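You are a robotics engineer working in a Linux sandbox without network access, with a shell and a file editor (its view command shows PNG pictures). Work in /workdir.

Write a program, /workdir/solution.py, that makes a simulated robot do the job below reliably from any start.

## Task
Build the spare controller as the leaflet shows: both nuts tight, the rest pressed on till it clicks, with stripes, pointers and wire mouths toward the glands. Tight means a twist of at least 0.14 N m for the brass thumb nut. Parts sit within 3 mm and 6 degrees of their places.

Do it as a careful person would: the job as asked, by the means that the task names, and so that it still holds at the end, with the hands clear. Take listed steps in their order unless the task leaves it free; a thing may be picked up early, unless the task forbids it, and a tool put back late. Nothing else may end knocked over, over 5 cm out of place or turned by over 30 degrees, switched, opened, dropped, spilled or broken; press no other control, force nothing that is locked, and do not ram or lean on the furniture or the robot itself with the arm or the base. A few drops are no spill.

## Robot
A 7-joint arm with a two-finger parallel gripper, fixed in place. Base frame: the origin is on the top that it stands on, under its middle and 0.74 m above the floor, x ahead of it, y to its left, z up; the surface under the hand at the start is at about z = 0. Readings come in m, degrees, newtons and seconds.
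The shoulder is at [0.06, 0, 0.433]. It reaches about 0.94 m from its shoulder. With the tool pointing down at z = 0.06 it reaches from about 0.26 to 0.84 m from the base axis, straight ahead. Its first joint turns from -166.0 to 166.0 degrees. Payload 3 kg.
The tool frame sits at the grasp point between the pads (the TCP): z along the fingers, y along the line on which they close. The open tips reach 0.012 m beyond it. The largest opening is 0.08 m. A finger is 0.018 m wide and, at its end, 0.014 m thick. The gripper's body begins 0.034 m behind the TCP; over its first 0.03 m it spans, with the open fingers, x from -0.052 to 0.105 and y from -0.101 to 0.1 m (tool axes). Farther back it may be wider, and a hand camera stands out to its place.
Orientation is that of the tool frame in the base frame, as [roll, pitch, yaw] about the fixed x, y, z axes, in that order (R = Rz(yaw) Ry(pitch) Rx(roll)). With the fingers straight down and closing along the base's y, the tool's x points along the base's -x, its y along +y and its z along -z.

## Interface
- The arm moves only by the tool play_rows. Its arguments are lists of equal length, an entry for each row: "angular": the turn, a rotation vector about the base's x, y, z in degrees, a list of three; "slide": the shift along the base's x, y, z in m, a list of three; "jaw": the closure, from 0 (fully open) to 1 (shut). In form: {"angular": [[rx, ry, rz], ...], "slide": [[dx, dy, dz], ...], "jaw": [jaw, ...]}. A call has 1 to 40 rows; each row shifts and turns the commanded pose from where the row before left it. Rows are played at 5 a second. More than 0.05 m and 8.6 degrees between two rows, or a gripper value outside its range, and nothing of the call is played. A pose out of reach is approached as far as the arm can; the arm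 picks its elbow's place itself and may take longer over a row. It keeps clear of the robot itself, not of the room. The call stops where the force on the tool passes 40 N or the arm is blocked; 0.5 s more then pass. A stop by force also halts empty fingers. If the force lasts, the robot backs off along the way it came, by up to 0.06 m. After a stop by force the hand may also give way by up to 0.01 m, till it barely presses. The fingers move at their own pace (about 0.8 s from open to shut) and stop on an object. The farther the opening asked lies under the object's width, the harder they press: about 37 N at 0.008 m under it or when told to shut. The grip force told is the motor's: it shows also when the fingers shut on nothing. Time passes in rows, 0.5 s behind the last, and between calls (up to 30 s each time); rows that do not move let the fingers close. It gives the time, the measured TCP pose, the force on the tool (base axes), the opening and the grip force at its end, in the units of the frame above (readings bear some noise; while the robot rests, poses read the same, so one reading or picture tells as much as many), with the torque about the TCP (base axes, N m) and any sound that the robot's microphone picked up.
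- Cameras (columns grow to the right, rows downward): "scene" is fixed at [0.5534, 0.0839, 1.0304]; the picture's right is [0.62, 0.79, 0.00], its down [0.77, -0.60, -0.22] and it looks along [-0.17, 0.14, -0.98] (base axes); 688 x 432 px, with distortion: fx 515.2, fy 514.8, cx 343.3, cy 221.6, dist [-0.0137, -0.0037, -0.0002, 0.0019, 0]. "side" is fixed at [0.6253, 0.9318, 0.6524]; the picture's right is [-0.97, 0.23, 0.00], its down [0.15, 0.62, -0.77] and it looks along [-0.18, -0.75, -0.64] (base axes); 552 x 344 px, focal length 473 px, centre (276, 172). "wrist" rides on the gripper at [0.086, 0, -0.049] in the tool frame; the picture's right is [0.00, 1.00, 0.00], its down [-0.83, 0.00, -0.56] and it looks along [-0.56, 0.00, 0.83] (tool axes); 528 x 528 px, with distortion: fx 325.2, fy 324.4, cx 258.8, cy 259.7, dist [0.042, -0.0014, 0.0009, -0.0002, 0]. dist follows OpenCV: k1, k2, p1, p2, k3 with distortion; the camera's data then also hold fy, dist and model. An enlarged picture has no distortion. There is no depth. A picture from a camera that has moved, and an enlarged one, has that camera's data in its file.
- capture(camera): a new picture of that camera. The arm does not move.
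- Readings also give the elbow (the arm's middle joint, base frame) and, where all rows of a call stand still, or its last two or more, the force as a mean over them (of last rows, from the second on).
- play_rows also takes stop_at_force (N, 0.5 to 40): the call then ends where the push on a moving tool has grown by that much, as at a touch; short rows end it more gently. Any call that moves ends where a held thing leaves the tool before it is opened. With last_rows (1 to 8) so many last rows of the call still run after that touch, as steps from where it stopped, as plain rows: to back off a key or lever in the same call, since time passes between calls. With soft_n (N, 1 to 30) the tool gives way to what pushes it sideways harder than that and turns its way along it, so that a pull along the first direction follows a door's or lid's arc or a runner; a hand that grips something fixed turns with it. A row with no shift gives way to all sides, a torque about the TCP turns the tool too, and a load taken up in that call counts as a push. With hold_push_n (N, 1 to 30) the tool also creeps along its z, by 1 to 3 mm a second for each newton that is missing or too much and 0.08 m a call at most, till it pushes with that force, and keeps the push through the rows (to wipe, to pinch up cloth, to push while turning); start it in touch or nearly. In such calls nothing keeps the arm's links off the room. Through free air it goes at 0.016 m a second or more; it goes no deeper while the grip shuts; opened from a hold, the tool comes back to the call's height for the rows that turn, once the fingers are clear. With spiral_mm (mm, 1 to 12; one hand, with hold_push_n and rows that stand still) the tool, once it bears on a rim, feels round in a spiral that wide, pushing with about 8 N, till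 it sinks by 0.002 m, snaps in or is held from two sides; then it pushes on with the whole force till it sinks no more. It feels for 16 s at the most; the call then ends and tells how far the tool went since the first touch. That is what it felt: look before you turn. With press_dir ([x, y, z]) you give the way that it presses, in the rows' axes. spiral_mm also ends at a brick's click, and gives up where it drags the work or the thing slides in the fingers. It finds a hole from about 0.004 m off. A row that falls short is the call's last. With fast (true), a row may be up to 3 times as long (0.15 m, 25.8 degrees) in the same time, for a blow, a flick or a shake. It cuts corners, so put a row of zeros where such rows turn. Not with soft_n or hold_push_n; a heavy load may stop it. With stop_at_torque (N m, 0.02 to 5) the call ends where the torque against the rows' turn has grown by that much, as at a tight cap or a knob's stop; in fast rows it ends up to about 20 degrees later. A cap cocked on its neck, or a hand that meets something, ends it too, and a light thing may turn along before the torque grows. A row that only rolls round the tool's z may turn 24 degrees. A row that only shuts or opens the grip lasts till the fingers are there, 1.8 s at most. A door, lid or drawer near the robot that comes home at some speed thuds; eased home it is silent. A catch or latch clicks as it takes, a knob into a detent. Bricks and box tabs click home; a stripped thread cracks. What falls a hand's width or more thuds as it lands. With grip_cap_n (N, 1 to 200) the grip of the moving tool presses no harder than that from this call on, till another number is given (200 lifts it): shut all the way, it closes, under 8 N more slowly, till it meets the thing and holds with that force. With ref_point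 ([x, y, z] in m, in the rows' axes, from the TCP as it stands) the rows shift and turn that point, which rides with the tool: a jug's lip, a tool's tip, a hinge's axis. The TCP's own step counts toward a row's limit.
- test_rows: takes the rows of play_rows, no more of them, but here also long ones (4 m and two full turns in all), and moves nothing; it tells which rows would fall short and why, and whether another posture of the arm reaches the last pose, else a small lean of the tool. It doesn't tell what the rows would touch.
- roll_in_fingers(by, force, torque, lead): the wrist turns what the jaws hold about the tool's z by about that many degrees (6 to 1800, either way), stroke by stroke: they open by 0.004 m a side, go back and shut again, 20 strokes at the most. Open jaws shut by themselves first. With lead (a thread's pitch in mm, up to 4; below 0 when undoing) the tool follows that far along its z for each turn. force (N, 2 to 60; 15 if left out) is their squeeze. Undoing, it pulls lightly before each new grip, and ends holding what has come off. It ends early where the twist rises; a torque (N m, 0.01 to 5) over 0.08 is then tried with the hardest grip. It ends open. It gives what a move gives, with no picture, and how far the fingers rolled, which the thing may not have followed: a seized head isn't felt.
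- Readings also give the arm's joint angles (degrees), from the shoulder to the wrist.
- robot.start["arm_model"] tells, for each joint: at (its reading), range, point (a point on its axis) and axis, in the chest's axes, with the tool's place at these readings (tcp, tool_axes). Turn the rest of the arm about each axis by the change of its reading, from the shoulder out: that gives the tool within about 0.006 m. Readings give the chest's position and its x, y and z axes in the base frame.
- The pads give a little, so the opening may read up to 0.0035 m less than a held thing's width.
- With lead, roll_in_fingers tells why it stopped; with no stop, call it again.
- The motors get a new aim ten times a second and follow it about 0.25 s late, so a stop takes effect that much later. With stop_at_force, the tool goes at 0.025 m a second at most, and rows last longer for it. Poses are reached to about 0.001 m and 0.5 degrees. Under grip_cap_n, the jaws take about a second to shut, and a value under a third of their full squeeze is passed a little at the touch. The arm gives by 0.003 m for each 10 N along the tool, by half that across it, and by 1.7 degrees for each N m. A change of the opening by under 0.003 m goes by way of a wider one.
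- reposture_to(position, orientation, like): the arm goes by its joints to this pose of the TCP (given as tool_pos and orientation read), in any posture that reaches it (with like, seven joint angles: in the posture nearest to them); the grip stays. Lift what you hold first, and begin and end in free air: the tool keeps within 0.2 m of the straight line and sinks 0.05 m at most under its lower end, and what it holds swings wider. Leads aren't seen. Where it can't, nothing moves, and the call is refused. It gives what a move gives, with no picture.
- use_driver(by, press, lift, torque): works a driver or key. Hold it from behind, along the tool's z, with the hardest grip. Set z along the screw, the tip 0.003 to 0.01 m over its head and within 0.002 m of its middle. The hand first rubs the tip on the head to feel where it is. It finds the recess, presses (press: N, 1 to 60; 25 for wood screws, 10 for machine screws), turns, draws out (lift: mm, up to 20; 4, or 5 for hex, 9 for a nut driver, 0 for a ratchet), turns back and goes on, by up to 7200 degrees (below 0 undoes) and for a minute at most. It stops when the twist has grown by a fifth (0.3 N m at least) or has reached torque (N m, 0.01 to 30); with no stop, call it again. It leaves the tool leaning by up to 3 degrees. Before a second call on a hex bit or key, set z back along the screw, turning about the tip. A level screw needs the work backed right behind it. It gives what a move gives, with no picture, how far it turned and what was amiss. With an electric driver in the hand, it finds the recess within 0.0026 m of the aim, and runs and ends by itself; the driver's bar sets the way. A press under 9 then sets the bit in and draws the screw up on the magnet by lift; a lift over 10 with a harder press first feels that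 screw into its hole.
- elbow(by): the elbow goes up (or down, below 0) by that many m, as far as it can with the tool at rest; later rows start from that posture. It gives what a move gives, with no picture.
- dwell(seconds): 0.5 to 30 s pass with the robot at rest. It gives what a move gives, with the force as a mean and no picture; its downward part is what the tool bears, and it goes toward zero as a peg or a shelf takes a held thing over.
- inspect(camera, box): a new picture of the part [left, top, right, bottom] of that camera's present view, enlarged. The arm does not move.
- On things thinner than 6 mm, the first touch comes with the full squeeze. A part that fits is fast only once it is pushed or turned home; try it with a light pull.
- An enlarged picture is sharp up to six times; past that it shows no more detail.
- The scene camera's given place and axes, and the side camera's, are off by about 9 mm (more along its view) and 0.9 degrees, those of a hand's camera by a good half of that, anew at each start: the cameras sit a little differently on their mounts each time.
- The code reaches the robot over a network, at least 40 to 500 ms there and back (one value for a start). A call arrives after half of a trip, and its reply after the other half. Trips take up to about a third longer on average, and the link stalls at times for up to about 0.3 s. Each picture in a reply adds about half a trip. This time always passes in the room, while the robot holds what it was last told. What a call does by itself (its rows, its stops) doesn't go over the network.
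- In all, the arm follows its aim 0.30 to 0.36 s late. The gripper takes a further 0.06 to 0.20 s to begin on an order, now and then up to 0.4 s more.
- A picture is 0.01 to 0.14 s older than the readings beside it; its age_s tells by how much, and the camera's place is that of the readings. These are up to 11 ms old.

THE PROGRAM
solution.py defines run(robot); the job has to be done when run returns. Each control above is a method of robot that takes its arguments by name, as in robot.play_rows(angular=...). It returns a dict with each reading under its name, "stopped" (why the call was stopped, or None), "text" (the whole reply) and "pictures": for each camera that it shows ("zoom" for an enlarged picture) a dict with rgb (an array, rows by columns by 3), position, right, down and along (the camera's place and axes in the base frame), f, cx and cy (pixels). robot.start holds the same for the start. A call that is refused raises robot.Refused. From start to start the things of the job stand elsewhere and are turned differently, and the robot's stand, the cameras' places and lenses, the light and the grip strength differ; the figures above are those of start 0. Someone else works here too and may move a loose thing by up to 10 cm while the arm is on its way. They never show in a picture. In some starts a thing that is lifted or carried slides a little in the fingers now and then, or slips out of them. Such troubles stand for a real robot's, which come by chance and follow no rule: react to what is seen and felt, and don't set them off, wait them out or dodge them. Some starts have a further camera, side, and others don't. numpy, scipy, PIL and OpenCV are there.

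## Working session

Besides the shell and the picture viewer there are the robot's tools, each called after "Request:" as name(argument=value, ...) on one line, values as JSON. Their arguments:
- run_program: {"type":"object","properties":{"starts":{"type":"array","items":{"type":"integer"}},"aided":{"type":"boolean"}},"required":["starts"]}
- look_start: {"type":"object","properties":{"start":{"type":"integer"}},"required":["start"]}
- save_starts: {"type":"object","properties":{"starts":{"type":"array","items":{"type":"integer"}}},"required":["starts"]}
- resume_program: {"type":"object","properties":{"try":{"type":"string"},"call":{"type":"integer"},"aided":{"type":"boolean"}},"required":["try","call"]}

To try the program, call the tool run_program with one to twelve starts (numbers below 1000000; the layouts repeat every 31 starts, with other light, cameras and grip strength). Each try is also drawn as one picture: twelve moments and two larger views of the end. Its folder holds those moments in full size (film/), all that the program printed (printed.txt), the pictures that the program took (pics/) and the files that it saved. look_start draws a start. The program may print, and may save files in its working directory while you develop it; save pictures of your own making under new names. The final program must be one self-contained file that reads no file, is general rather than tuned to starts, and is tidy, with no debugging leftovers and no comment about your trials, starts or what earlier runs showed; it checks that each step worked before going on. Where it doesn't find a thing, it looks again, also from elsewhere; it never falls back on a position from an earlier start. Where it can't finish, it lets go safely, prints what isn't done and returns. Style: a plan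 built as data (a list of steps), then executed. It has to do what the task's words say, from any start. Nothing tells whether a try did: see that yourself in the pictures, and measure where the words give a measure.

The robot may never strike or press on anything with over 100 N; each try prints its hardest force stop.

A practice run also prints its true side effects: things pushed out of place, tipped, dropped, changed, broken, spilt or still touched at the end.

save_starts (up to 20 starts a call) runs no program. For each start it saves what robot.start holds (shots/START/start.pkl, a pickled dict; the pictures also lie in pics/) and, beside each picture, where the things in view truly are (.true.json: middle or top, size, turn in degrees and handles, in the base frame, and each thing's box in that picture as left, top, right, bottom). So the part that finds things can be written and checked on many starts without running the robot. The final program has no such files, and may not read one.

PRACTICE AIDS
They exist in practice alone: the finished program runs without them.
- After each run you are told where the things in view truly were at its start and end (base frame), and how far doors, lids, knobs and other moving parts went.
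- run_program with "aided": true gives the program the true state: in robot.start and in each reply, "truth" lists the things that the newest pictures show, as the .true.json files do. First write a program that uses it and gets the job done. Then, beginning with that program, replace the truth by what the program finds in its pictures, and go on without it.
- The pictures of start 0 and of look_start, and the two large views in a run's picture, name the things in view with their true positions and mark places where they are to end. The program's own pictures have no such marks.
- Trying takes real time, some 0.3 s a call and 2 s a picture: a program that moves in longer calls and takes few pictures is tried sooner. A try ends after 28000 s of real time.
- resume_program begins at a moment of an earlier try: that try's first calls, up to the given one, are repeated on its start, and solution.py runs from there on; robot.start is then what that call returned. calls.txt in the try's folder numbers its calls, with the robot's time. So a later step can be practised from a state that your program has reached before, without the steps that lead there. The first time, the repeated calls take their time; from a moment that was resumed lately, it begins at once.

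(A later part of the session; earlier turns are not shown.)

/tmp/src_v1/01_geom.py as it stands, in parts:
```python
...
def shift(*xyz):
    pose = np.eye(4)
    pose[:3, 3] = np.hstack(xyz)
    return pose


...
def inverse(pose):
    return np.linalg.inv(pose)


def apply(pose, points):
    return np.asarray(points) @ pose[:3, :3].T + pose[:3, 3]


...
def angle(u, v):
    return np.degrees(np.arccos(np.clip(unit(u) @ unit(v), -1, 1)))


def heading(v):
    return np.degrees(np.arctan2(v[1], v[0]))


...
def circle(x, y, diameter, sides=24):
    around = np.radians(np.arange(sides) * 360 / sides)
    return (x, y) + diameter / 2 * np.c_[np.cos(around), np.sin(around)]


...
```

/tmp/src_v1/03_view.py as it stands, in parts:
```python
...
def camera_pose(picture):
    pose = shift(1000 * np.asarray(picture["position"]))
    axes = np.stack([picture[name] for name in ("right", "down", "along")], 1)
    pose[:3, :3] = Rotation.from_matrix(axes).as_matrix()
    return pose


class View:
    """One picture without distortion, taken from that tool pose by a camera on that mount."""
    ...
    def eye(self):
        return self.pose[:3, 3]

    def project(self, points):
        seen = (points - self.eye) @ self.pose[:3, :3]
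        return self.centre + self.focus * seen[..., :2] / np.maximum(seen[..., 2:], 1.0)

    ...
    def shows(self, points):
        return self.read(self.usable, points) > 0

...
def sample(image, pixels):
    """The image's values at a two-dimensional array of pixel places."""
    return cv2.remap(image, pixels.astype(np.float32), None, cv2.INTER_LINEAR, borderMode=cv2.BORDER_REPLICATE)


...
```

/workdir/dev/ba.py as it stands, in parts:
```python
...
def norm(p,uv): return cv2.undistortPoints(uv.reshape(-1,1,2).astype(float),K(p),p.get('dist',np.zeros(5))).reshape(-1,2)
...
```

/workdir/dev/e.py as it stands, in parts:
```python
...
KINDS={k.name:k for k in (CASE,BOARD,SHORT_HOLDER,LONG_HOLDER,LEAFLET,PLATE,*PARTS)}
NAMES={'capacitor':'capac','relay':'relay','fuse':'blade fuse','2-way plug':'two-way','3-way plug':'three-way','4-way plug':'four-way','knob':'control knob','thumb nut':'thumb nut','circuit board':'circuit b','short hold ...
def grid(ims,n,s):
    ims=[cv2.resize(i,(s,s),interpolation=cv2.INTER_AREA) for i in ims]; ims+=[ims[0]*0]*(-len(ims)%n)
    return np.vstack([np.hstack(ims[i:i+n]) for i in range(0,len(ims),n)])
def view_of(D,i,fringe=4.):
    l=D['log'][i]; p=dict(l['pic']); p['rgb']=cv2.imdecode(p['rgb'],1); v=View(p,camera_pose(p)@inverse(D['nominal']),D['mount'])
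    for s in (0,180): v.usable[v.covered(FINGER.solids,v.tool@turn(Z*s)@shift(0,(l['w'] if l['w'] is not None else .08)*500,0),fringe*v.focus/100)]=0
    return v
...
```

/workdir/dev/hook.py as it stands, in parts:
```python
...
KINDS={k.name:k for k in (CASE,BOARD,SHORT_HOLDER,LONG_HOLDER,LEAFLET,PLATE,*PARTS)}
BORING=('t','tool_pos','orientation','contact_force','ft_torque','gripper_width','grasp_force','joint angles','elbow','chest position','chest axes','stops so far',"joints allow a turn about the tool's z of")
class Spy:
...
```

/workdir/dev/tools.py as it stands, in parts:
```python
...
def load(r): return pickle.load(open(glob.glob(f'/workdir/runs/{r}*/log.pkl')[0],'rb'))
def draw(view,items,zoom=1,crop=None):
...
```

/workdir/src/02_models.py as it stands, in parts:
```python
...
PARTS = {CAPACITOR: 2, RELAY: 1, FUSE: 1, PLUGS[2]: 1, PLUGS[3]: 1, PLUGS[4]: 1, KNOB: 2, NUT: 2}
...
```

```bash
cd /workdir; cat > dev/pic.py <<'E'
# pic.py RUN:n,n,... RUN:n ...  -> /tmp/p.png ; overlays the believed load / things
from e import *
ims=[]; plain='-p' in sys.argv; size=int(os.environ.get('S',400)); cols=int(os.environ.get('C',4))
for a in [a for a in sys.argv[1:] if ':' in a]:
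    r,ns=a.split(':'); D=load(r)
    for n in ns.split(','):
        lo,hi=(n.split('-')*2)[:2]
        for i,l in enumerate(D['log']):
            if int(lo)<=l['n']<=int(hi):
                v=view_of(D,i); items=[]
                if not plain:
                    if l['load'] and 'examine' in l['tag']: items=[(KINDS[l['load'][0]].shape,v.tool@l['load'][1])]
                    else: items=[(KINDS[k].shape,p) for k,p in l['things'] if KINDS[k] in PARTS and v.shows(p[:3,3])]
                im=draw(v,items); im=cv2.resize(im,(size,size),interpolation=cv2.INTER_AREA); cv2.putText(im,f"{r[-3:]} {l['n']} {l['tag'][-20:]}",(3,14),0,.5,(0,255,255),1); ims.append(im)
cv2.imwrite('/tmp/p.png',grid(ims,cols,size))
E
export OMP_NUM_THREADS=1; sed -n '/STEP both cap/,/GIVEN UP both cap/p' runs/024_start33/full.txt > runs/zz/full.txt; dev/show zz 0 9999 | grep -v -e 'settled' -e 'pick/come_down' -e 'study ' -e ' pick [0-9]*  '; cd dev; python3 pic.py -p 024_start0:239,276-280 024_start32:271,283-286
```

```text
>> STEP both capacitors
>> grasp capacitor [773. 137.  12.] 3.7 lean 90 w 22 bite 8.8 spare 6.0 swivel True
>> grasp capacitor [474. -35.  11.] 2.1 lean 90 w 22 bite 8.8 spare 6.0 swivel True
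347 1326 pick 1 {g200} [498.  -14.2  74. ] F[-0.6, -0.6, -0.8] w34.1 mf: [-0.08, 0.01, 0.1]
>> confirm capacitor True [-0.3  0.2  0.  -0.   0.  -0.3] 0.4 1.58 err [-0.   0.7  0. ] yaw -0 tilt 90/90
352 1336 pick 16 {s4} [473.7 -33.3  14.7] F[0.9, -0.7, -0.6] w34.1 
353 1339 pick 1 {g4} [473.7 -33.5  14.6] F[0.4, -0.5, 0.4] w21.4 mf: [0.09, -0.05, -0.03]
>> grasp capacitor [773. 137.  12.] 4.1 lean 90 w 22 bite 7.3 spare 6.0 swivel True
>> grasp capacitor [427.  56.  12.] 4.9 lean 90 w 22 bite 8.8 spare 6.0 swivel True
473 1632 pick 1 {g200} [768.1 134.3  74.3] F[-0.2, 0.8, -0.1] w34.0 mf: [0.29, -0.01, 0.0]
>> confirm capacitor True [-0.7  0.1  0.   0.  -0.   0.1] 0.52 0.83 err [0.2 0.3 0.6] yaw 0 tilt 90/90
476 1640 pick 16 {s4} [767.6 135.4  13.9] F[-0.3, 0.7, -0.9] w34.0 
477 1642 pick 1 {g4} [767.6 135.4  13.9] F[0.9, -0.2, 0.9] w21.4 mf: [0.01, -0.05, 0.05]
481 1656 swivel/come_down 16 {s5} [288.5 325.5  41.5] F[0.0, 0.6, -0.7] w21.4 
482 1662 swivel 28 {s10} [311.  324.3  54.9] F[0.5, 0.0, -0.4] w21.3 
483 1664 swivel 5  [309.8 326.1 115.2] F[-0.2, -0.5, -0.3] w21.3 
>> hold capacitor moved [ 1.4  0.3  1.2  0.4 -9.5  4.6] 0.18 err [2.5 0.5 1.5] yaw -19 tilt 9/5
485 1666  1 {g200} [310.3 326.  114.8] F[0.1, 0.1, -1.7] w20.7 mf: [-0.07, 0.05, -0.13]
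>> hold capacitor moved [ 2.2  0.2  0.1 -0.5  4.7  1.9] 0.32 err [0.9 0.2 1.3] yaw -21 tilt 5/5
>> hold capacitor moved [ 0.3  0.1 -0.1 -0.5  0.   1.4] 0.34 err [1.1 0.6 0.6] yaw -23 tilt 1/1
492 1681 enter/come_down 14 {s5} [407.8 314.4  63.6] F[-0.2, 0.0, 0.8] w20.7 
494 1684 enter 13 {s4} [406.6 315.2  59.9] F[0.3, -0.4, 0.1] w20.7 stopped in row 6: F
495 1702 enter 3 {SPIRAL 10 4} [406.  316.6  59.5] F[-2.4, 2.2, 6.0] w20.7 mf: [-0.26, -0.63, 7.76] | went: [-0.0008, 0.0012, -0.0001]
>> enter capacitor False [-0.8  1.5  7.5  0.1  0.   1.3]
496 1705  9  [406.9 313.  110.3] F[0.3, -0.5, -0.3] w20.7 
>> hold capacitor moved [-0.2  0.  -0.3 -0.5 -2.2  2.4] 0.36 err [1.1 0.8 1.2] yaw -25 tilt 2/2
498 1709 enter/come_down 14 {s5} [407.4 312.5  60.1] F[0.2, 0.8, -0.1] w20.7 stopped in row 14: F
501 1713 enter 13 {s4} [407.7 314.8  59.5] F[0.1, 0.6, 0.7] w20.7 stopped in row 5: F
502 1730 enter 3 {SPIRAL 10 4} [413.3 306.3  53.4] F[-0.6, 0.0, 1.3] w20.7 mf: [-0.9, -1.27, 7.66] | went: [0.0057, -0.0084, -0.0059] | stopped in row 3: it sank and bears again, or is held from two sides; the commanded pose is now the meas
>> enter capacitor True [ 6.3 -8.6  1.9  0.1 -0.1 -1.9]
503 1734  21 {s24} [413.6 309.4  53.3] F[0.9, 1.6, 2.9] w20.7 stopped in row 14: F
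504 1735 unload 3  [414.  307.9  53.2] F[1.4, 1.0, 2.6] w20.7 mf: [1.45, 1.71, 2.73]
505 1737 unload 3  [413.8 307.1  53.4] F[2.9, 0.6, 0.2] w20.7 mf: [2.21, 1.37, 0.64]
512 1758 press_with_tips 1 {g200} [407.7 317.2 131.5] F[-0.3, -1.3, 0.1] w0.1 mf: [0.29, -0.1, -0.15]
513 1762 press_with_tips/come_down 13 {s5} [407.3 315.9  85.2] F[-0.2, 0.0, 0.6] w0.1 
516 1770 press_with_tips 30 {s24} [408.4 322.3  72.6] F[0.9, 0.9, 2.5] w0.1 stopped in row 26: F
517 1773 press_with_tips 11  [407.8 319.3 130.9] F[0.4, -0.4, -0.1] w0.1 
>> sits capacitor False [ 1.1  0.3  0.4 -1.4 -2.2 -9.6] 0.09 0.83 err [-8.5 14.9  0.9] yaw -32 tilt 3/3 
>> GIVEN UP both capacitors
```

View /tmp/p.png

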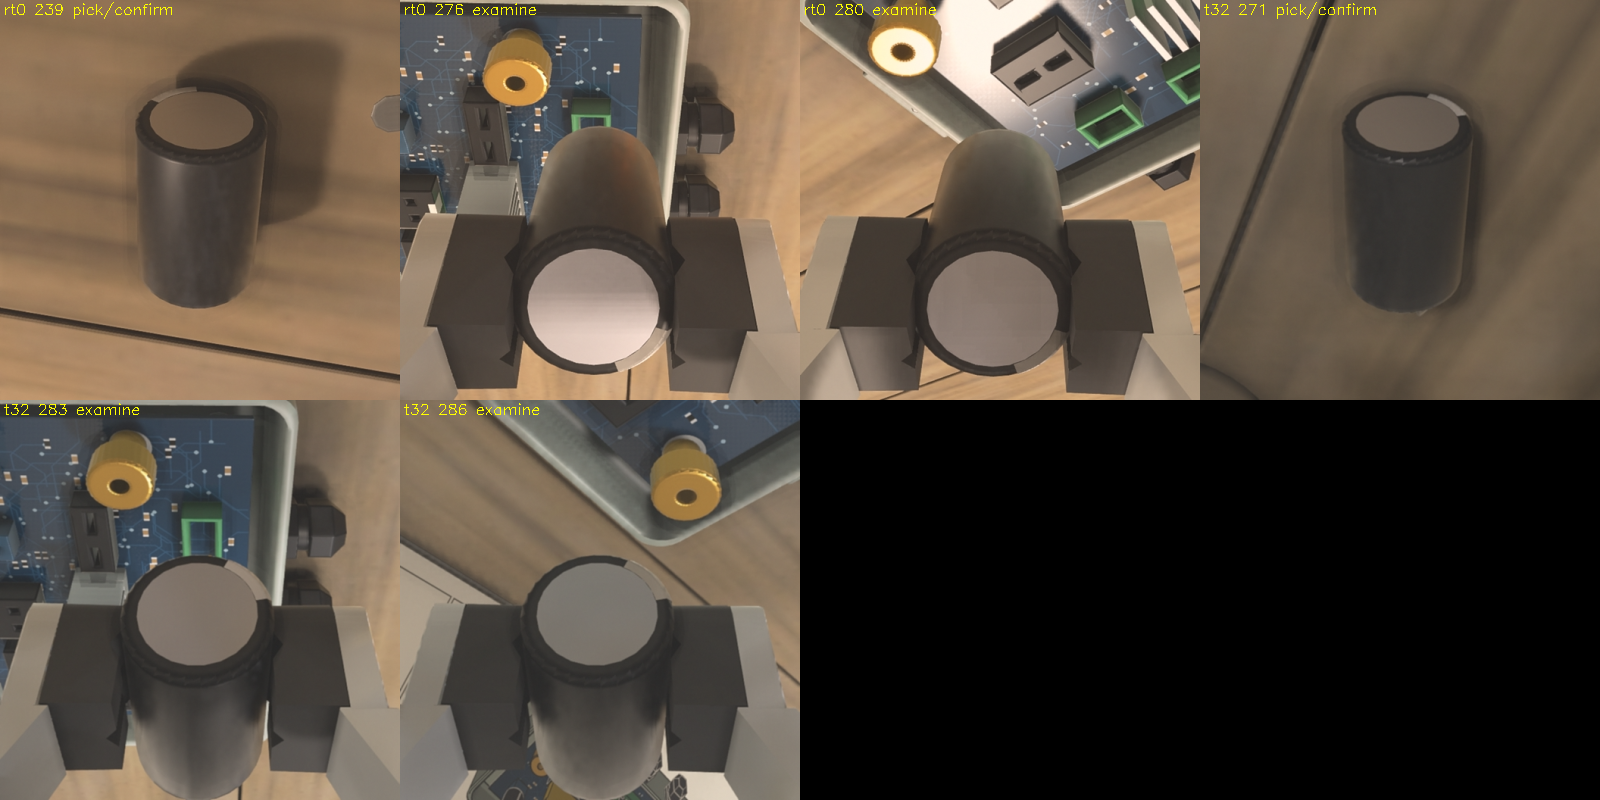

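```bash
cd /workdir/dev; export OMP_NUM_THREADS=1; cat > h1.py <<'E'
from e import *
for r in sys.argv[1:]:
    D=load(r); print('==',r)
    for l in D['log']:
        if 'examine' in l['tag'] and l['load'][0] in('capacitor',):
            k=KINDS[l['load'][0]]; T=camera_pose(l['pic'])@inverse(D['nominal']); c=apply(T@l['load'][1],k.shape.middle)
            t=min([t for t in l['truth'] if NAMES[k.name] in t['name']],key=lambda t:np.linalg.norm(np.array(t['centre'])*1000-c))
            print(l['n'],k.name,'believed',apply(l['load'][1],k.shape.middle),'true',apply(inverse(T),np.array(t['centre'])*1000),t['tilt'],t['yaw'],round(angle(-T[:3,2],Z)),round(heading(T[:3,0])),t.get('size'))
        if 'confirm' in l['tag']:
            T=camera_pose(l['pic'])@inverse(D['nominal'])
            for t in l['truth']:
                if 'capac' in t['name'] and np.linalg.norm(np.array(t['centre'])[:2]*1000-T[:2,3])<40: print(l['n'],'pick',apply(inverse(shift(0,0,-60)@T),np.array(t['centre'])*1000),t['tilt'],t['yaw'])
E
python3 h1.py 024_start0 024_start32 024_start33; cd ..; grep -n -A3 -B3 '^28[01] ' runs/024_start32/calls.txt | cut -c1-600 | head; ls runs/024_start32/ runs/024_start32/film
```

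```text
== 024_start0
239 pick [-10.67  -0.32   7.1 ] 90 50.0
265 pick [-11.56   2.28   6.36] 90 50.0
276 capacitor believed [-0.6   0.09 18.62] true [-3.13 -0.22 17.01] 23 178.0 0 -135 [0.022, 0.022, 0.041]
280 capacitor believed [ 0.4   0.18 18.65] true [-2.28 -0.65 17.01] 25 -132.0 1 -85 [0.022, 0.022, 0.041]
== 024_start32
271 pick [-9.08  0.88  7.71] 90 156.0
283 capacitor believed [-0.02  0.1  16.1 ] true [-9.11  0.17  6.62] 90 -45.0 0 -135 [0.022, 0.022, 0.041]
286 capacitor believed [-0.02  0.1  16.1 ] true [-9.62  0.32  6.95] 90 -86.0 0 -175 [0.022, 0.022, 0.041]
== 024_start33
120 pick [ 5.   -2.05  9.37] 90 -158.0
348 pick [-30.39  19.48   5.28] 90 90.0
474 pick [-8.01  1.74  3.19] 90 98.0
484 capacitor believed [-0.51 -0.   11.56] true [ 2.93  0.1  14.01] 5 104.0 0 180 [0.022, 0.022, 0.041]
488 capacitor believed [ 0.28  0.26 12.69] true [ 1.36  0.05 13.7 ] 5 19.0 10 95 [0.022, 0.022, 0.041]
491 capacitor believed [ 2.77  0.48 12.88] true [ 1.65  0.5  12.74] 1 21.0 5 96 [0.022, 0.022, 0.041]
497 capacitor believed [ 3.05  0.59 12.75] true [ 0.85 -0.02 12.91] 2 22.0 5 98 [0.022, 0.022, 0.041]
277-277 1197.7 s play_rows
278-278 1199.5 s play_rows
279-279 1208.2 s play_rows
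280:280 1212.2 s play_rows
281:281 1217.2 s play_rows
282-282 1219.1 s play_rows
283-283 1219.3 s inspect
284-284 1221.5 s play_rows
runs/024_start32/:
calls.txt
film
film.png
full.txt
log.pkl
pics
printed.txt
solution.py
states.pkl

runs/024_start32/film:
00_0s.png
01_64s.png
02_137s.png
03_271s.png
04_440s.png
05_766s.png
06_1137s.png
07_1411s.png
08_1754s.png
09_2276s.png
10_2802s.png
11_3342s.png
```

```bash
cd /workdir; cat > dev/st <<'E'
#!/bin/sh
# st RUN step-title-regex : condensed log of a step
sed -n "/STEP $2/,/STEP [a-z]/p" runs/$1*/full.txt > runs/zz/full.txt
dev/show zz 0 99999 | grep -v -e 'settled' -e 'pick/come_down' -e 'study .*None' -e ' pick [0-9]*  ' -e ' unload ' -e 'pick 1 {g200}.* w[0-9.]* mf.*xx' | sed -e 's/ mf: \[[^]]*\]//' -e 's/stopped in row . *: it sank and bears.*/SANK/' -e "s/roll_in_fingers {[^}]*}/ROLL/" -e 's/  */ /g'
E
chmod +x dev/st; dev/st 024_start32 "both nuts" | tail -32;  dev/st 024_start33 "both nuts"; grep -v -e 'study' runs/024_start33/printed.txt | cut -c1-200 | head -30
```

```text
>> enter thumb nut True [-0. -0.5 5.9 -0.2 -0. -0. ]
216 603 screw 1 {g200} [624.3 241.7 104.5] F[-0.1, -0.2, 0.0] w30.4
217 607 screw/come_down 16 {s5} [623.2 242.3 44.7] F[0.4, 0.2, 0.2] w30.4 
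219 660 screw ROLL [624.5 241. 42.8] F[0.0, -0.5, 0.3] w29.3 | fingers rolled: 720.0 | strokes: 6
220 713 screw ROLL [624.4 240.8 41.9] F[-1.1, 0.2, 0.5] w29.3 | fingers rolled: 720.0 | strokes: 6
221 766 screw ROLL [624. 240.8 40. ] F[0.9, 0.8, -0.5] w29.3 | fingers rolled: 720.0 | strokes: 6
222 793 screw ROLL [624.5 241.2 40.1] F[-0.8, 0.0, -0.1] w29.4 | fingers rolled: 121.0 | strokes: 4 | stopped: the twist at the wrist rose to the torque asked for
223 794 screw 1 {g200} [624.5 241.2 40.1] F[-0.8, 0.2, 1.1] w34.2
224 797 screw 8 [623.3 241.2 99.5] F[-0.3, -0.7, 0.0] w34.2 
>> sits thumb nut True [ 0.5 -1. 0.5 -0.1 -0.3 -0.4] 0.37 1.85 err [ 0.3 -0.4 1.1] yaw 0 tilt 0/0 
>> grasp thumb nut [398. 199. 10.] 1.4 lean -0 w 19 bite 7.3 spare 6.0 swivel False
232 818 pick 1 {g200} [396.4 197.4 84.3] F[0.5, -0.4, 0.2] w31.0
>> confirm thumb nut True [ 0.3 -0. 0. -0. 0. 0.2] 0.38 1.85 err [-0.4 -0.4 -0.3] yaw 0 tilt 0/0
235 826 pick 17 {s4} [395.5 197.5 23.7] F[-1.0, -0.6, -0.4] w31.0 
236 827 pick 1 {g200} [395.4 197.4 23.6] F[0.8, 0.0, 0.6] w17.9
239 831 1 {g200} [395.8 197. 83.8] F[0.6, 1.1, -0.7] w17.9
>> hold thumb nut moved [ 0.5 0.1 -1.1 -0. 0.8 0. ] 0.36 err [1.2 0. 1.4] yaw 0 tilt 1/0
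242 842 enter/come_down 13 {s5} [489. 174.4 55.7] F[-0.3, 0.4, 0.1] w17.9 
243 845 enter 18 {s4} [490.4 173.2 46.7] F[2.0, -2.2, 0.6] w17.7 stopped in row 11: F
244 851 enter 3 {SPIRAL 10 4} [490.5 173.1 46.2] F[0.6, -1.0, 0.7] w17.7 | went: [0.0001, -0.0001, -0.0004] | SANK
>> enter thumb nut True [ 1.2 -1.1 5.8 0.2 0.5 -0. ]
249 860 screw 1 {g200} [486.4 175.7 103.5] F[0.0, -0.2, 0.4] w29.8
250 864 screw/come_down 16 {s5} [485.8 175.4 43.6] F[-0.6, 0.2, -0.3] w29.8 
251 907 screw ROLL [487.5 174.2 42. ] F[-0.6, -0.3, -0.4] w30.0 | fingers rolled: 720.0 | strokes: 5
252 959 screw ROLL [487.6 174.2 38.9] F[0.7, 0.3, -0.3] w29.0 | fingers rolled: 720.0 | strokes: 5
253 1011 screw ROLL [487.4 174.5 38.9] F[0.6, -0.5, 0.2] w29.0 | fingers rolled: 720.0 | strokes: 5
254 1073 screw ROLL [488.3 173.2 38.9] F[-1.2, -0.3, 0.6] w29.3 | fingers rolled: 720.0 | strokes: 6
255 1137 screw ROLL [487.5 174.3 38.9] F[0.7, 0.1, -0.3] w29.9 | fingers rolled: 683.0 | strokes: 6
256 1139 screw 1 {g200} [487.5 174.3 38.9] F[-0.5, -0.3, 0.7] w33.9
257 1141 screw 8 [487.4 174.9 99.8] F[0.3, -1.3, -0.4] w33.9 
>> GIVEN UP both nuts tight
>> STEP both capacitors
>> STEP both nuts tight
>> grasp thumb nut [516. 388. 9.] 1.4 lean -0 w 19 bite 7.3 spare 6.0 swivel False
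>> grasp thumb nut [533. 263. 9.] 1.4 lean 0 w 19 bite 7.3 spare 6.0 swivel False
184 519 pick 1 {g200} [535.5 263.1 83.4] F[0.4, 0.0, 0.5] w30.7
>> confirm thumb nut True [0.1 0.2 0. 0. 0. 0.1] 0.31 2.05 err [ 0.5 1. -0.8] yaw 0 tilt 0/0
188 528 pick 16 {s4} [535.2 264. 23.2] F[-0.5, 0.3, -0.2] w30.7 
189 529 pick 1 {g200} [535.1 264. 23.1] F[-0.5, 0.5, -0.2] w17.6
192 534 1 {g200} [537. 263.8 84.6] F[0.3, -0.5, -0.1] w17.6
>> hold thumb nut moved [ 1.3 0.6 -1.5 0.1 -0.2 -0. ] 0.45 err [-0.2 -0.3 1.5] yaw 0 tilt 0/0
>> hold thumb nut moved [-0.2 0.1 0.2 -0.1 0.1 -0. ] 0.4 err [-0. 0.8 0.7] yaw 0 tilt 0/0
197 548 enter/come_down 13 {s5} [485.2 271.8 56.5] F[0.2, 0.2, -0.5] w17.6 
199 552 enter 18 {s4} [485.2 272.3 51.8] F[0.1, -0.8, 1.0] w17.6 stopped in row 7: F
200 554 enter 3 {SPIRAL 10 4} [484.7 271.3 45.9] F[0.3, 0.8, 0.6] w17.5 | went: [-0.0006, -0.001, -0.0057] | SANK
>> enter thumb nut True [-1.3 -0.8 5.5 -0.2 -0.2 -0.1]
205 563 screw 1 {g200} [482.5 272.3 105.3] F[-0.1, 0.4, 0.1] w29.9
206 568 screw/come_down 16 {s5} [482.7 273. 44.2] F[-0.1, 0.3, 0.2] w29.9 
207 621 screw ROLL [481.8 270.9 42.3] F[-0.8, 0.5, 0.6] w29.0 | fingers rolled: 720.0 | strokes: 6
208 676 screw ROLL [481.8 271.1 39.5] F[-0.4, -0.5, -0.3] w29.0 | fingers rolled: 720.0 | strokes: 6
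209 730 screw ROLL [482. 270.9 38.9] F[-0.4, -0.1, 0.2] w29.0 | fingers rolled: 720.0 | strokes: 6
210 793 screw ROLL [481.9 270. 38.4] F[0.4, -0.5, 0.2] w29.1 | fingers rolled: 632.0 | strokes: 7 | stopped: the twist at the wrist rose to the torque asked for
211 795 screw 1 {g200} [482. 270. 38.4] F[0.3, 0.4, 1.4] w34.0
212 797 screw 8 [481.4 269.8 98.8] F[0.0, 0.3, -0.2] w34.0 
>> sits thumb nut True [-0.5 -0.2 0.5 0.3 -0.2 2.5] 0.42 1.8 err [0.4 1.1 1.3] yaw 0 tilt 1/0 
>> grasp thumb nut [516. 388. 9.] 1.4 lean -0 w 19 bite 7.3 spare 6.0 swivel False
220 817 pick 1 {g200} [516.2 385.6 83.5] F[-0.4, 0.0, -0.3] w30.7
>> confirm thumb nut True [-0.5 -0.4 0. -0. -0. -0.2] 0.37 2.03 err [ 0.3 0.5 -0.6] yaw 0 tilt 0/0
224 826 pick 17 {s4} [516.4 384.5 22.6] F[-0.1, 0.2, -0.8] w30.7 
225 827 pick 1 {g200} [516.4 384.5 22.5] F[0.5, 0.0, -0.4] w18.3
228 832 1 {g200} [515.4 384.2 81. ] F[0.0, 0.1, -0.8] w18.3
>> hold thumb nut moved [ 1.1 0.6 -1.3 0.1 0.4 0. ] 0.44 err [-0.6 1.1 1.3] yaw 0 tilt 0/0
231 842 enter/come_down 13 {s5} [337.4 321. 55.1] F[1.0, 0.6, -0.6] w17.7 
234 846 enter 18 {s4} [336.1 322.9 52. ] F[-0.8, 0.6, 0.6] w17.7 stopped in row 5: F
235 850 enter 3 {SPIRAL 10 4} [335.2 321.5 45.7] F[-0.8, -0.7, 0.5] w17.8 | went: [-0.0009, -0.0015, -0.0065] | SANK
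>> enter thumb nut True [-1.5 -0.7 6.3 -0.1 0. -0.3]
240 858 screw 1 {g200} [338.9 322.3 103.4] F[-0.8, 0.2, -1.4] w29.9
241 862 screw/come_down 16 {s5} [339.9 323.4 44.1] F[-1.2, -1.0, 0.4] w29.9 
243 917 screw ROLL [338. 321.2 41.2] F[-0.5, 0.3, 0.0] w28.9 | fingers rolled: 720.0 | strokes: 6
244 971 screw ROLL [337.7 321.1 39.1] F[0.4, -0.5, -1.2] w28.9 | fingers rolled: 720.0 | strokes: 6
245 1064 screw ROLL [321.8 307.8 38.4] F[0.2, -0.7, -0.6] w0.1 | fingers rolled: 520.0 | strokes: 6 | stopped: the grip shut on nothing
246 1065 screw 1 {g200} [321.5 307.9 38.5] F[0.1, -0.9, 0.2] w34.2
247 1068 screw 8 [321.9 307.3 98.5] F[0.4, -0.4, -0.9] w34.2 
>> grasp thumb nut [337. 322. 34.] 1.4 lean 0 w 19 bite 7.3 spare 6.0 swivel False
258 1102 pick 1 {g200} [339.2 324.5 106.9] F[-0.7, -0.2, 0.0] w31.2
>> confirm thumb nut True [-1.9 -2.2 -0. 0. -0. -0.2] 0.38 1.58 err [-2.4 -1.4 5.9] yaw 0 tilt 0/0
262 1111 pick 16 {s4} [337.8 321.4 48.2] F[0.5, -0.2, -0.8] w31.2 
263 1112 pick 1 {g200} [338.1 321.1 48.2] F[1.4, -1.0, 0.5] w17.5
>> GIVEN UP both nuts tight
>> STEP both capacitors
both nuts tight: the nut isn't tight on the board
both nuts tight: the thumb nut is no longer in the fingers
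[264 1113] GIVEN UP both nuts tight
both capacitors: the capacitor is no longer in the fingers
[495 1702] enter capacitor False [-0.8  1.5  7.5  0.1  0.   1.3]
[522 1781] sits capacitor False [ 1.1  0.3  0.4 -1.4 -2.2 -9.6] 0.09 0.83 err [-8.5 14.9  0.9] yaw -32 tilt 3/3 
both capacitors: the capacitor doesn't sit in its place
[522 1781] GIVEN UP both capacitors
relay: the relay is no longer in the fingers
fuse: the fingers have no room at the fuse
fuse: the fingers have no room at the fuse
[902 2676] GIVEN UP fuse
[996 2911] sits 2-way plug False [-0.7 -1.   1.4 -6.7  0.3  0.2] 0.54 2.07 err [0.2 1.  1.1] yaw 0 tilt 7/7 heard: snap
two-way plug: the 2-way plug doesn't sit in its place
[1188 3387] sits 3-way plug False [ 0.  -0.2 -0.3 -1.9 -0.   0.2] 0.15 2.16 err [-1.1 15.4 -0.5] yaw 0 tilt 2/118 
three-way plug: the 3-way plug doesn't sit in its place
[1283 3620] confirm 3-way plug False [ 0.8  0.   0.  -0.   0.   0.1] 0.1 0.91 err [-1.1 15.4 -0.5] yaw 0 tilt 2/118
three-way plug: the 3-way plug isn't where it was
[1283 3620] GIVEN UP three-way plug
four-way plug: the 4-way plug is no longer in the fingers
The controller is built.
[1580 4340] end 572 pictures 4995 s real 502 s cpu 752 MB
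```

```bash
cd /workdir; for s in relay fuse two-way three-way four-way; do dev/st 024_start33 "$s" | grep -v -e '^[0-9]* [0-9]* 1 {g200}' -e 'pick 1 {g200}' -e 'enter/come_down' -e 'swivel [0-9] ' -e 'set_down 1' -e 'press_with_tips 1 ' | head -n -1; done | cut -c1-170
```

```text
>> STEP relay
>> grasp relay [596. 77. 9.] 2.2 lean 90 w 24 bite 8.8 spare 6.0 swivel True
>> confirm relay True [-0.4 -0. -0. 0. 0. 0.1] 0.51 2.14 err [0.3 0.2 0.1] yaw 1 tilt 90/90
663 2112 pick 17 {s4} [596.4 71.2 12.5] F[-0.9, -0.6, 1.5] w36.1 
664 2115 pick 1 {g4} [596.3 71.2 12.5] F[0.0, -0.4, 0.0] w23.9
>> study orange [567. 115. 13.] ('relay', 'err [0. 1.1 0. ] yaw 1 tilt 90/90', (1.74))
>> study brass [336. 325. 31.] ('thumb nut', 'err [-0.1 1. 8.3] yaw 0 tilt 176/0', (1.49))
>> grasp relay [569. 114. 9.] 2.3 lean 90 w 24 bite 8.8 spare 6.0 swivel True
>> confirm relay True [-0.1 0.5 0. 0. 0. -0.2] 0.58 2.2 err [-0.1 1.5 0. ] yaw 0 tilt 90/90
785 2392 pick 16 {s4} [569.8 112.3 13.4] F[1.2, 0.2, -0.8] w35.9 
786 2396 pick 1 {g4} [569.8 112.3 13.4] F[1.1, 0.2, 0.5] w24.2
790 2407 swivel/come_down 16 {s5} [338.4 200.4 37.5] F[0.2, 0.1, -0.6] w24.2 
792 2414 swivel 28 {s10} [336.9 217. 47.9] F[0.1, 0.6, -1.4] w24.2 
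>> hold relay moved [ 6.5 0.6 -0.2 0.1 -19.8 0.1] 0.61 err [-0.3 -0.1 0.6] yaw -0 tilt 20/18
>> hold relay moved [ 0.1 0.1 -0.1 -0.1 -0.1 -0. ] 0.58 err [-0.7 -0.3 0.8] yaw -0 tilt 0/1
799 2427 enter 13 {s4} [360. 292.3 50.6] F[0.2, 0.9, 1.0] w23.5 stopped in row 5: F
800 2437 enter 3 {SPIRAL 10 4} [358.3 291.2 46.5] F[-0.3, 0.3, 0.7] w23.5 | went: [-0.0017, -0.0014, -0.004] | SANK
>> enter relay True [-1.3 -1.7 4.2 -0.3 0.9 0. ]
801 2440 21 {s24} [358.2 291.2 42.9] F[-1.4, -1.8, 1.9] w23.5 heard: snap | stopped in row 13: F
>> sits relay True [-0.6 -1.6 0.6 -0.1 0.4 0.2] 0.59 1.9 err [0.4 0.8 0.4] yaw 0 tilt 0/1 heard: snap
>> STEP fuse
>> grasp fuse [202. 212. 5.] inf False
>> grasp fuse [202. 212. 5.] inf False
>> GIVEN UP fuse
>> STEP two-way plug
>> grasp 2-way plug [677. 464. 16.] 10.5 lean 45 w 16 bite 4.4 spare 6.0 swivel True
>> confirm 2-way plug True [-0.5 0.2 0. 0. -0. 0.4] 0.48 2.02 err [0.7 0.6 0.5] yaw -1 tilt 0/0
971 2847 pick 16 {s4} [680.4 454. 29.5] F[0.0, 0.3, 0.4] w28.2 
972 2851 pick 1 {g4} [680.6 453.9 29.6] F[0.4, 0.7, 0.1] w15.8
976 2864 swivel/come_down 16 {s5} [296. 325.9 49.7] F[1.3, 0.7, 0.5] w15.8 
978 2870 swivel 20 {s10} [311.5 325.5 53.9] F[0.3, 0.4, -0.2] w15.9 
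>> hold 2-way plug moved [ 0.6 0.8 2.4 -0.2 -1.8 0.3] 0.37 err [-0.5 0.1 0.2] yaw -0 tilt 2/3
>> hold 2-way plug moved [-0.3 0.1 -0. -0.3 -2.5 -0.1] 0.38 err [-0.4 0.8 0.4] yaw -0 tilt 3/1
986 2887 enter 13 {s4} [361. 255.9 60.5] F[0.4, -1.3, 0.3] w14.9 stopped in row 5: F
987 2895 enter 3 {SPIRAL 10 4} [361.3 256. 54.1] F[0.0, 0.1, 0.3] w14.9 | went: [0.0001, 0.0, -0.006] | heard: snap | SANK
>> enter 2-way plug True [-0.3 0.6 1.6 -0.4 1.1 0.2]
988 2898 18 {s24} [360.4 256.3 52.9] F[-0.9, 0.7, 1.3] w14.9 stopped in row 12: F
>> sits 2-way plug False [-0.7 -1. 1.4 -6.7 0.3 0.2] 0.54 2.07 err [0.2 1. 1.1] yaw 0 tilt 7/7 heard: snap
>> grasp 2-way plug [360. 250. 36.] 1.5 lean -7 w 16 bite 8.8 spare 6.0 swivel False
>> confirm 2-way plug True [ 0.1 -0.3 -0. -0. -0. -0. ] 0.61 2.01 err [0.3 0.7 1.1] yaw 0 tilt 7/7
1093 3153 pick 16 {s4} [359.2 249.7 45.3] F[-0.3, 0.3, 0.4] w27.8 
>> hold 2-way plug moved [-0.5 0.6 0.4 0.3 -0.4 0. ] 0.33 err [-0.7 1.3 1.1] yaw -0 tilt 1/1
1104 3170 enter 13 {s4} [362.1 247.9 52.3] F[0.1, 0.6, 1.3] w15.1 stopped in row 6: F
1105 3180 enter 3 {SPIRAL 10 4} [359.4 246.9 45.6] F[1.4, 0.2, -0.7] w15.1 | went: [-0.0013, 0.0, -0.005] | heard: snap | SANK
>> enter 2-way plug True [-2.1 -1.4 1.2 -0.1 -0.2 -0.1]
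1106 3183 18 {s24} [359.9 247.1 44.8] F[-0.4, 0.2, 0.0] w15.1 stopped in row 11: F
>> sits 2-way plug True [-0.4 -1.4 0.3 -0.6 -0.1 0.2] 0.49 2.05 err [0.5 1.1 0.1] yaw 0 tilt 1/0 heard: popheard: snap
>> STEP three-way plug
>> grasp 3-way plug [606. 215. 7.] 12.3 lean 105 w 24 bite 3.0 spare 4.0 swivel True
>> confirm 3-way plug True [-0.1 -0.1 -0. 0. -0. -0.1] 0.45 2.17 err [-0.2 0.1 0.2] yaw -0 tilt 90/90
1122 3219 pick 16 {s4} [609.3 229.9 17.9] F[0.5, -0.5, 0.0] w30.8 
1123 3222 pick 1 {g4} [609.3 229.9 17.9] F[0.0, 0.4, 0.0] w23.6
>> hold 3-way plug moved [0.2 0.6 0.2 0. 2.4 0.3] 0.4 err [-0.2 0.5 0.3] yaw -0 tilt 88/90
>> hold 3-way plug moved [ 0.1 0.1 -0.1 0. 0.1 0. ] 0.42 err [-0.3 0.5 0.3] yaw -0 tilt 87/90
>> study green [529. -8. 8.] ('3-way plug', 'err [0.9 1.1 0.2] yaw 1 tilt 90/90', (2.12))
>> grasp 3-way plug [529. -8. 7.] 3.0 lean 90 w 24 bite 8.8 spare 6.0 swivel True
>> confirm 3-way plug True [-0.2 0.1 0. -0. 0. -0.2] 0.46 2.16 err [0.7 1.2 0.2] yaw 0 tilt 90/90
1149 3288 pick 16 {s4} [529.5 -7.9 14.3] F[0.0, 0.1, -0.1] w35.6 
1150 3292 pick 1 {g4} [529.4 -8. 14.1] F[-0.6, 0.3, 0.1] w23.5
>> hold 3-way plug moved [-0.6 0.5 0.1 -0. 2.1 0.2] 0.46 err [0.4 0.7 0.2] yaw 0 tilt 88/90
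1156 3311 swivel/come_down 16 {s5} [522.2 325.7 39. ] F[-0.4, -0.3, 0.2] w23.5 
1157 3316 swivel 20 {s10} [512.9 325.4 45.7] F[1.2, 0.9, 0.3] w23.5 
>> hold 3-way plug moved [-0.5 0. -0.1 -0.2 7. 0.2] 0.22 err [ 4.3 -0.2 -3.4] yaw -0 tilt 7/90
>> hold 3-way plug moved [-10.3 0.1 8.4 -0. -18.8 0.1] 0.17 err [-0.7 8.6 -8.1] yaw -0 tilt 19/96
>> hold 3-way plug moved [-0.4 0. 0.2 0.2 -0.8 -0.1] 0.17 err [ -0.4 6.2 -10.8] yaw -0 tilt 1/77
1170 3341 enter 13 {s4} [400.2 243.2 51.7] F[-0.6, 0.2, -0.7] w22.4 
>> enter 3-way plug True [ 0.7 -0.1 0.1 -0.1 0.2 0.4]
1171 3345 15 {s24} [400.6 244.7 42.9] F[-1.8, -0.9, 16.9] w22.4 
1179 3365 press_with_tips/come_down 13 {s5} [399.6 251.2 69.3] F[0.5, 0.5, -0.3] w0.0 
1181 3373 press_with_tips 30 {s24} [399. 253.4 47.3] F[0.3, 3.1, 0.8] w0.0 stopped in row 29: F
1182 3376 press_with_tips 12 [398.8 246.7 114.6] F[-1.6, 0.0, -0.3] w0.0 
>> sits 3-way plug False [ 0. -0.2 -0.3 -1.9 -0. 0.2] 0.15 2.16 err [-1.1 15.4 -0.5] yaw 0 tilt 2/118 
>> grasp 3-way plug [399. 250. 34.] 1.4 lean 0 w 14 bite 7.3 spare 4.0 swivel False
>> confirm 3-way plug False [ 0.8 0. 0. -0. 0. 0.1] 0.1 0.91 err [-1.1 15.4 -0.5] yaw 0 tilt 2/118
>> GIVEN UP three-way plug
>> study green [396. 229. 31.] ('3-way plug', 'err [ 0.3 1.1 -0.3] yaw -0 tilt 117/118', (1.5))
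>> STEP four-way plug
>> grasp 4-way plug [641. 200. 16.] 0.0 lean -0 w 14 bite 7.3 spare 6.0 swivel False
>> confirm 4-way plug True [-0.4 -0.2 0. -0. -0. -0.1] 0.53 2.15 err [0.6 0.6 0.3] yaw 0 tilt 0/0
1394 3897 pick 16 {s4} [641. 199.6 30.3] F[-0.8, -0.1, -0.5] w26.1 
>> hold 4-way plug moved [-0.7 0.7 -0.6 0. -0.5 -0. ] 0.45 err [0.9 1.2 0.6] yaw -0 tilt 1/1
>> study green [444. 247. 49.] ('4-way plug', 'err [0.6 1.4 0.2] yaw -0 tilt 18/18', (0.94))
>> grasp 4-way plug [437. 249. 41.] 3.1 lean 3 w 14 bite 8.8 spare 6.0 swivel False
>> confirm 4-way plug True [-0. -0.5 0. 0. -0. -0.2] 0.57 2.14 err [0.6 1. 0.2] yaw -0 tilt 18/18
1500 4154 pick 16 {s4} [436. 249.1 48.7] F[0.4, 0.1, -0.2] w26.3 
>> hold 4-way plug moved [-0.5 0.6 0.2 0.9 0. 0. ] 0.35 err [0.7 0.6 0.9] yaw -0 tilt 1/2
1511 4172 enter 13 {s4} [442.9 248.5 51.4] F[0.5, -1.9, 0.2] w13.0 stopped in row 4: F
1512 4184 enter 3 {SPIRAL 10 4} [443.6 248.4 47. ] F[-1.5, -1.3, 1.2] w13.0 | went: [-0.0001, 0.0, -0.0023] | SANK
>> enter 4-way plug True [ 0. -1.2 3.9 -0.1 0.1 0. ]
1513 4188 20 {s24} [443.7 248.4 43.2] F[0.1, -1.5, 0.1] w13.0 heard: snap | stopped in row 12: F
>> sits 4-way plug True [-0.3 -0.8 0.4 -2.3 -0.2 -0. ] 0.48 2.09 err [0.6 0.7 0.4] yaw -0 tilt 2/2 heard: snap
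```

```bash
cd /workdir; dev/show 024_start33 664 667; dev/show 024_start33 353 356;  dev/show 024_start33 1123 1135; dev/show 024_start33 1150 1169 | grep -v settled; grep -E '^(139[5-9]|140[0-3]) ' runs/024_start33/full.txt | cut -c1-220; grep -E '^(115[3-9]|116[0-9]) ' runs/024_start33/full.txt | grep go | cut -c1-200; cd dev; export OMP_NUM_THREADS=1; S=320 C=5 python3 pic.py -p 024_start33:1120,1127-1130,1146,1154,1159-1168,990-996,484,491
```

```text
664 2115 pick 1 {g4} [596.3  71.2  12.5] F[0.0, -0.4, 0.0] w23.9 mf: [-0.06, 0.04, 0.6]
665 2117 pick 3  [594.8  70.8  24.1] F[-0.2, 0.5, 0.0] w23.9 
666 2118 pick 4  [594.8  71.5  71.1] F[1.3, 0.1, 0.3] w23.9 
353 1339 pick 1 {g4} [473.7 -33.5  14.6] F[0.4, -0.5, 0.4] w21.4 mf: [0.09, -0.05, -0.03]
354 1341 pick 3  [473.1 -34.5  27.2] F[-0.1, -0.1, -0.5] w21.4 
355 1342 pick 4  [473.7 -33.8  74.7] F[-0.2, 0.7, -0.3] w21.4 
1123 3222 pick 1 {g4} [609.3 229.9  17.9] F[0.0, 0.4, 0.0] w23.6 mf: [-0.01, 0.05, 0.22]
1124 3223 pick 3  [608.6 229.7  30.3] F[0.4, -0.5, 0.0] w23.6 
1125 3225 pick 4  [607.8 230.6  77.2] F[0.4, 0.0, 0.6] w23.6 
>> hold 3-way plug moved [0.2 0.6 0.2 0.  2.4 0.3] 0.4 err [-0.2  0.5  0.3] yaw -0 tilt 88/90
>> hold 3-way plug moved [ 0.1  0.1 -0.1  0.   0.1  0. ] 0.42 err [-0.3  0.5  0.3] yaw -0 tilt 87/90
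1128 3228  1 {g200} [607.8 230.6  77. ] F[0.0, 0.4, 0.3] w22.5 mf: [-0.17, -0.19, 0.23]
1130 3238 set_down 14 {s4} [544.1  -9.1  26.6] F[0.1, 0.7, -0.1] w22.5 
1131 3240 set_down 15 {s2.5} [544.1  -8.9  19.4] F[0.2, 0.4, -0.1] w22.5 stopped in row 10: F
1150 3292 pick 1 {g4} [529.4  -8.   14.1] F[-0.6, 0.3, 0.1] w23.5 mf: [-0.08, 0.05, 0.12]
1151 3293 pick 3  [527.7  -8.   25.8] F[-0.3, -0.7, 0.3] w23.5 
1152 3295 pick 5  [528.5  -6.8  74.4] F[0.5, -0.4, 0.5] w23.5 
>> hold 3-way plug moved [-0.6  0.5  0.1 -0.   2.1  0.2] 0.46 err [0.4 0.7 0.2] yaw 0 tilt 88/90
1156 3311 swivel/come_down 16 {s5} [522.2 325.7  39. ] F[-0.4, -0.3, 0.2] w23.5 
1157 3316 swivel 20 {s10} [512.9 325.4  45.7] F[1.2, 0.9, 0.3] w23.5 
1158 3318 swivel 5  [511.7 325.3 104.8] F[0.1, 0.0, 0.9] w23.5 
>> hold 3-way plug moved [-0.5  0.  -0.1 -0.2  7.   0.2] 0.22 err [ 4.3 -0.2 -3.4] yaw -0 tilt 7/90
1160 3320  1 {g200} [511.8 325.2 104.8] F[0.4, 0.1, -1.1] w22.4 mf: [-0.03, -0.13, -0.22]
>> hold 3-way plug moved [-10.3   0.1   8.4  -0.  -18.8   0.1] 0.17 err [-0.7  8.6 -8.1] yaw -0 tilt 19/96
>> hold 3-way plug moved [-0.4  0.   0.2  0.2 -0.8 -0.1] 0.17 err [ -0.4   6.2 -10.8] yaw -0 tilt 1/77
1167 3335 enter/come_down 14 {s5} [398.6 242.3  62.3] F[-0.3, 0.0, -0.2] w22.4 
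1395 3898 pick 1 {'grip_cap_n': 200} [640.9 199.6  30.3] F[-0.4, -0.5, -0.5] w13.2 mean force: [0.19, 0.22, 0.33]
1396 3900 pick 3  [642.  199.6  40.8] F[-0.1, -0.1, 0.0] w13.2 
1397 3901 pick 4  [639.8 198.6  88.6] F[0.3, 0.5, -0.9] w13.2 
1398 3902  1 {'grip_cap_n': 200} [640.  198.6  88.7] F[0.2, 0.5, -0.2] w13.2 mean force: [0.04, -0.08, -0.02]
1399 3906 go 9  [443.3 249.5 110.1] F[0.2, -0.4, -0.3] w13.2 mean force: [-0.44, -0.08, 0.1]
1401 3909 enter/come_down 14 {'stop_at_force': 5} [443.1 249.3  73.3] F[0.0, 0.8, -1.5] w0.1 stopped in row 12: the held thing left the tool; the commanded pose is now the measured one
1402 3912 recover/go 6  [443.5 248.8 156.2] F[0.6, 0.5, -0.1] w0.1 
1403 3915 recover/go 9  [371.7 328.8 311.1] F[-0.5, 0.1, -0.2] w0.1 mean force: [-0.11, 0.11, 0.18]
1154 3305 swivel/go 36  [522.5 325.6  98.1] F[0.4, -0.3, 0.2] w23.5 mean force: [-0.09, 0.16, 0.26]
1155 3307 swivel/go elbow {'by': 0.3} [522.6 325.4  98.2] F[0.1, 0.2, 0.5] w23.5 out of reach, approached as far as the arm can: row 1
1161 3325 go 19  [398.8 248.5 101.2] F[0.3, 0.3, 0.2] w22.4 mean force: [0.06, 0.33, -0.14]
1162 3326 go elbow {'by': 0.3} [398.8 248.5 101. ] F[0.0, -0.5, -0.5] w22.4 out of reach, approached as far as the arm can: row 1
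1164 3329 go 6  [399.1 241.7 110.9] F[0.1, 0.2, -0.1] w22.4 mean force: [0.35, -0.27, 0.24]
1165 3331 go elbow {'by': 0.3} [399.1 241.8 110.9] F[-0.3, 0.5, -0.4] w22.4 out of reach, approached as far as the arm can: row 1
```

View /tmp/p.png

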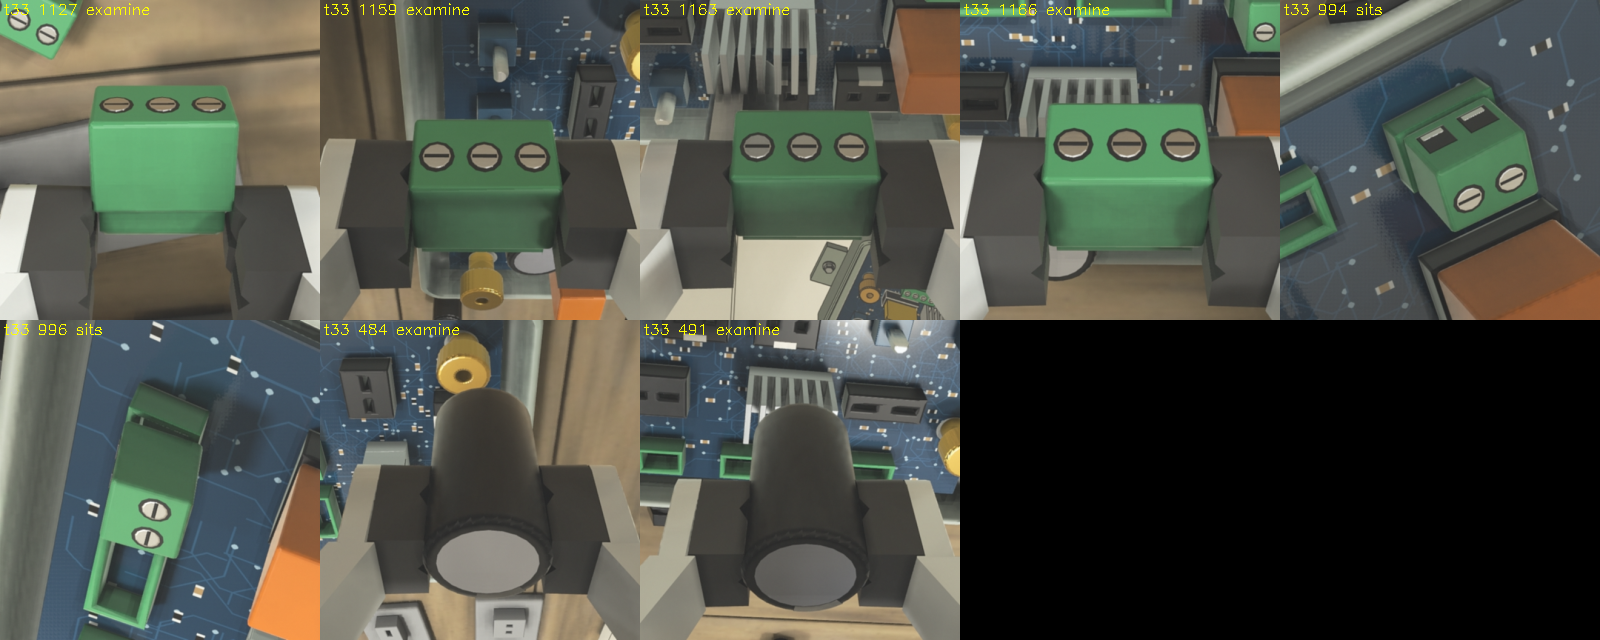

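```bash
cd /workdir; grep -e '>> grasp' -e STEP runs/024_start34/full.txt | head -12; cd dev; export OMP_NUM_THREADS=1; cat > pl.py <<'E'
from e import *
import json
from PIL import Image
ims=[]
for s in (0,1,2,3,5,7,9,12):
    st=pickle.load(open(f'/workdir/shots/{s}/start.pkl','rb')); p=st['pictures']['scene']; v=View(p,np.eye(4),camera_pose(p))
    g=np.dstack(np.meshgrid(np.arange(-250,350),np.arange(350,-250,-1)))
    im=sample(v.rgb,v.project(np.dstack([g,np.full(g.shape[:2],100)])))[:,:,::-1].copy()
    cv2.rectangle(im,(-150+250,350-214),(160+250,350+150),(0,255,255),1); cv2.circle(im,(250,350),3,(0,0,255),-1); cv2.putText(im,str(s),(5,25),0,.9,(0,255,255),2); ims.append(im)
    print(s,st['chest position'],np.round(st['chest axes'][0],3))
cv2.imwrite('/tmp/p.png',grid(ims,4,400))
E
python3 pl.py
```

```text
>> STEP find the things
>> STEP board onto the studs
>> grasp capacitor [415. 384.  19.] inf False
>> grasp 2-way plug [389. 344.  24.] 0.0 lean -0 w 16 bite 7.3 spare 6.0 swivel False
>> grasp capacitor [415. 384.  19.] inf False
>> grasp capacitor [415. 384.  19.] inf False
>> STEP both nuts tight
>> grasp thumb nut [329. 461.   9.] 12.5 lean -0 w 19 bite 8.8 spare 6.0 swivel False
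>> grasp thumb nut [462. 149.   9.] 12.5 lean 0 w 19 bite 8.8 spare 6.0 swivel False
>> grasp thumb nut [462. 149.   9.] 12.5 lean 0 w 19 bite 8.8 spare 6.0 swivel False
>> grasp thumb nut [113. 539.   9.] 12.5 lean 0 w 19 bite 7.5 spare 6.0 swivel False
>> grasp thumb nut [462. 149.   9.] 12.5 lean 0 w 19 bite 8.8 spare 6.0 swivel False
0 [-0.0, -0.0002, 0.433] [ 1. -0.  0.]
1 [-0.0001, 0.0001, 0.433] [ 1. -0.  0.]
2 [0.0, -0.0001, 0.4329] [ 1. -0.  0.]
3 [-0.0001, 0.0, 0.433] [ 1. -0.  0.]
5 [0.0, -0.0001, 0.433] [ 1. -0.  0.]
7 [-0.0001, 0.0001, 0.433] [1. 0. 0.]
9 [0.0, 0.0001, 0.4332] [ 1. -0.  0.]
12 [0.0001, 0.0001, 0.4329] [ 1. -0.  0.]
```

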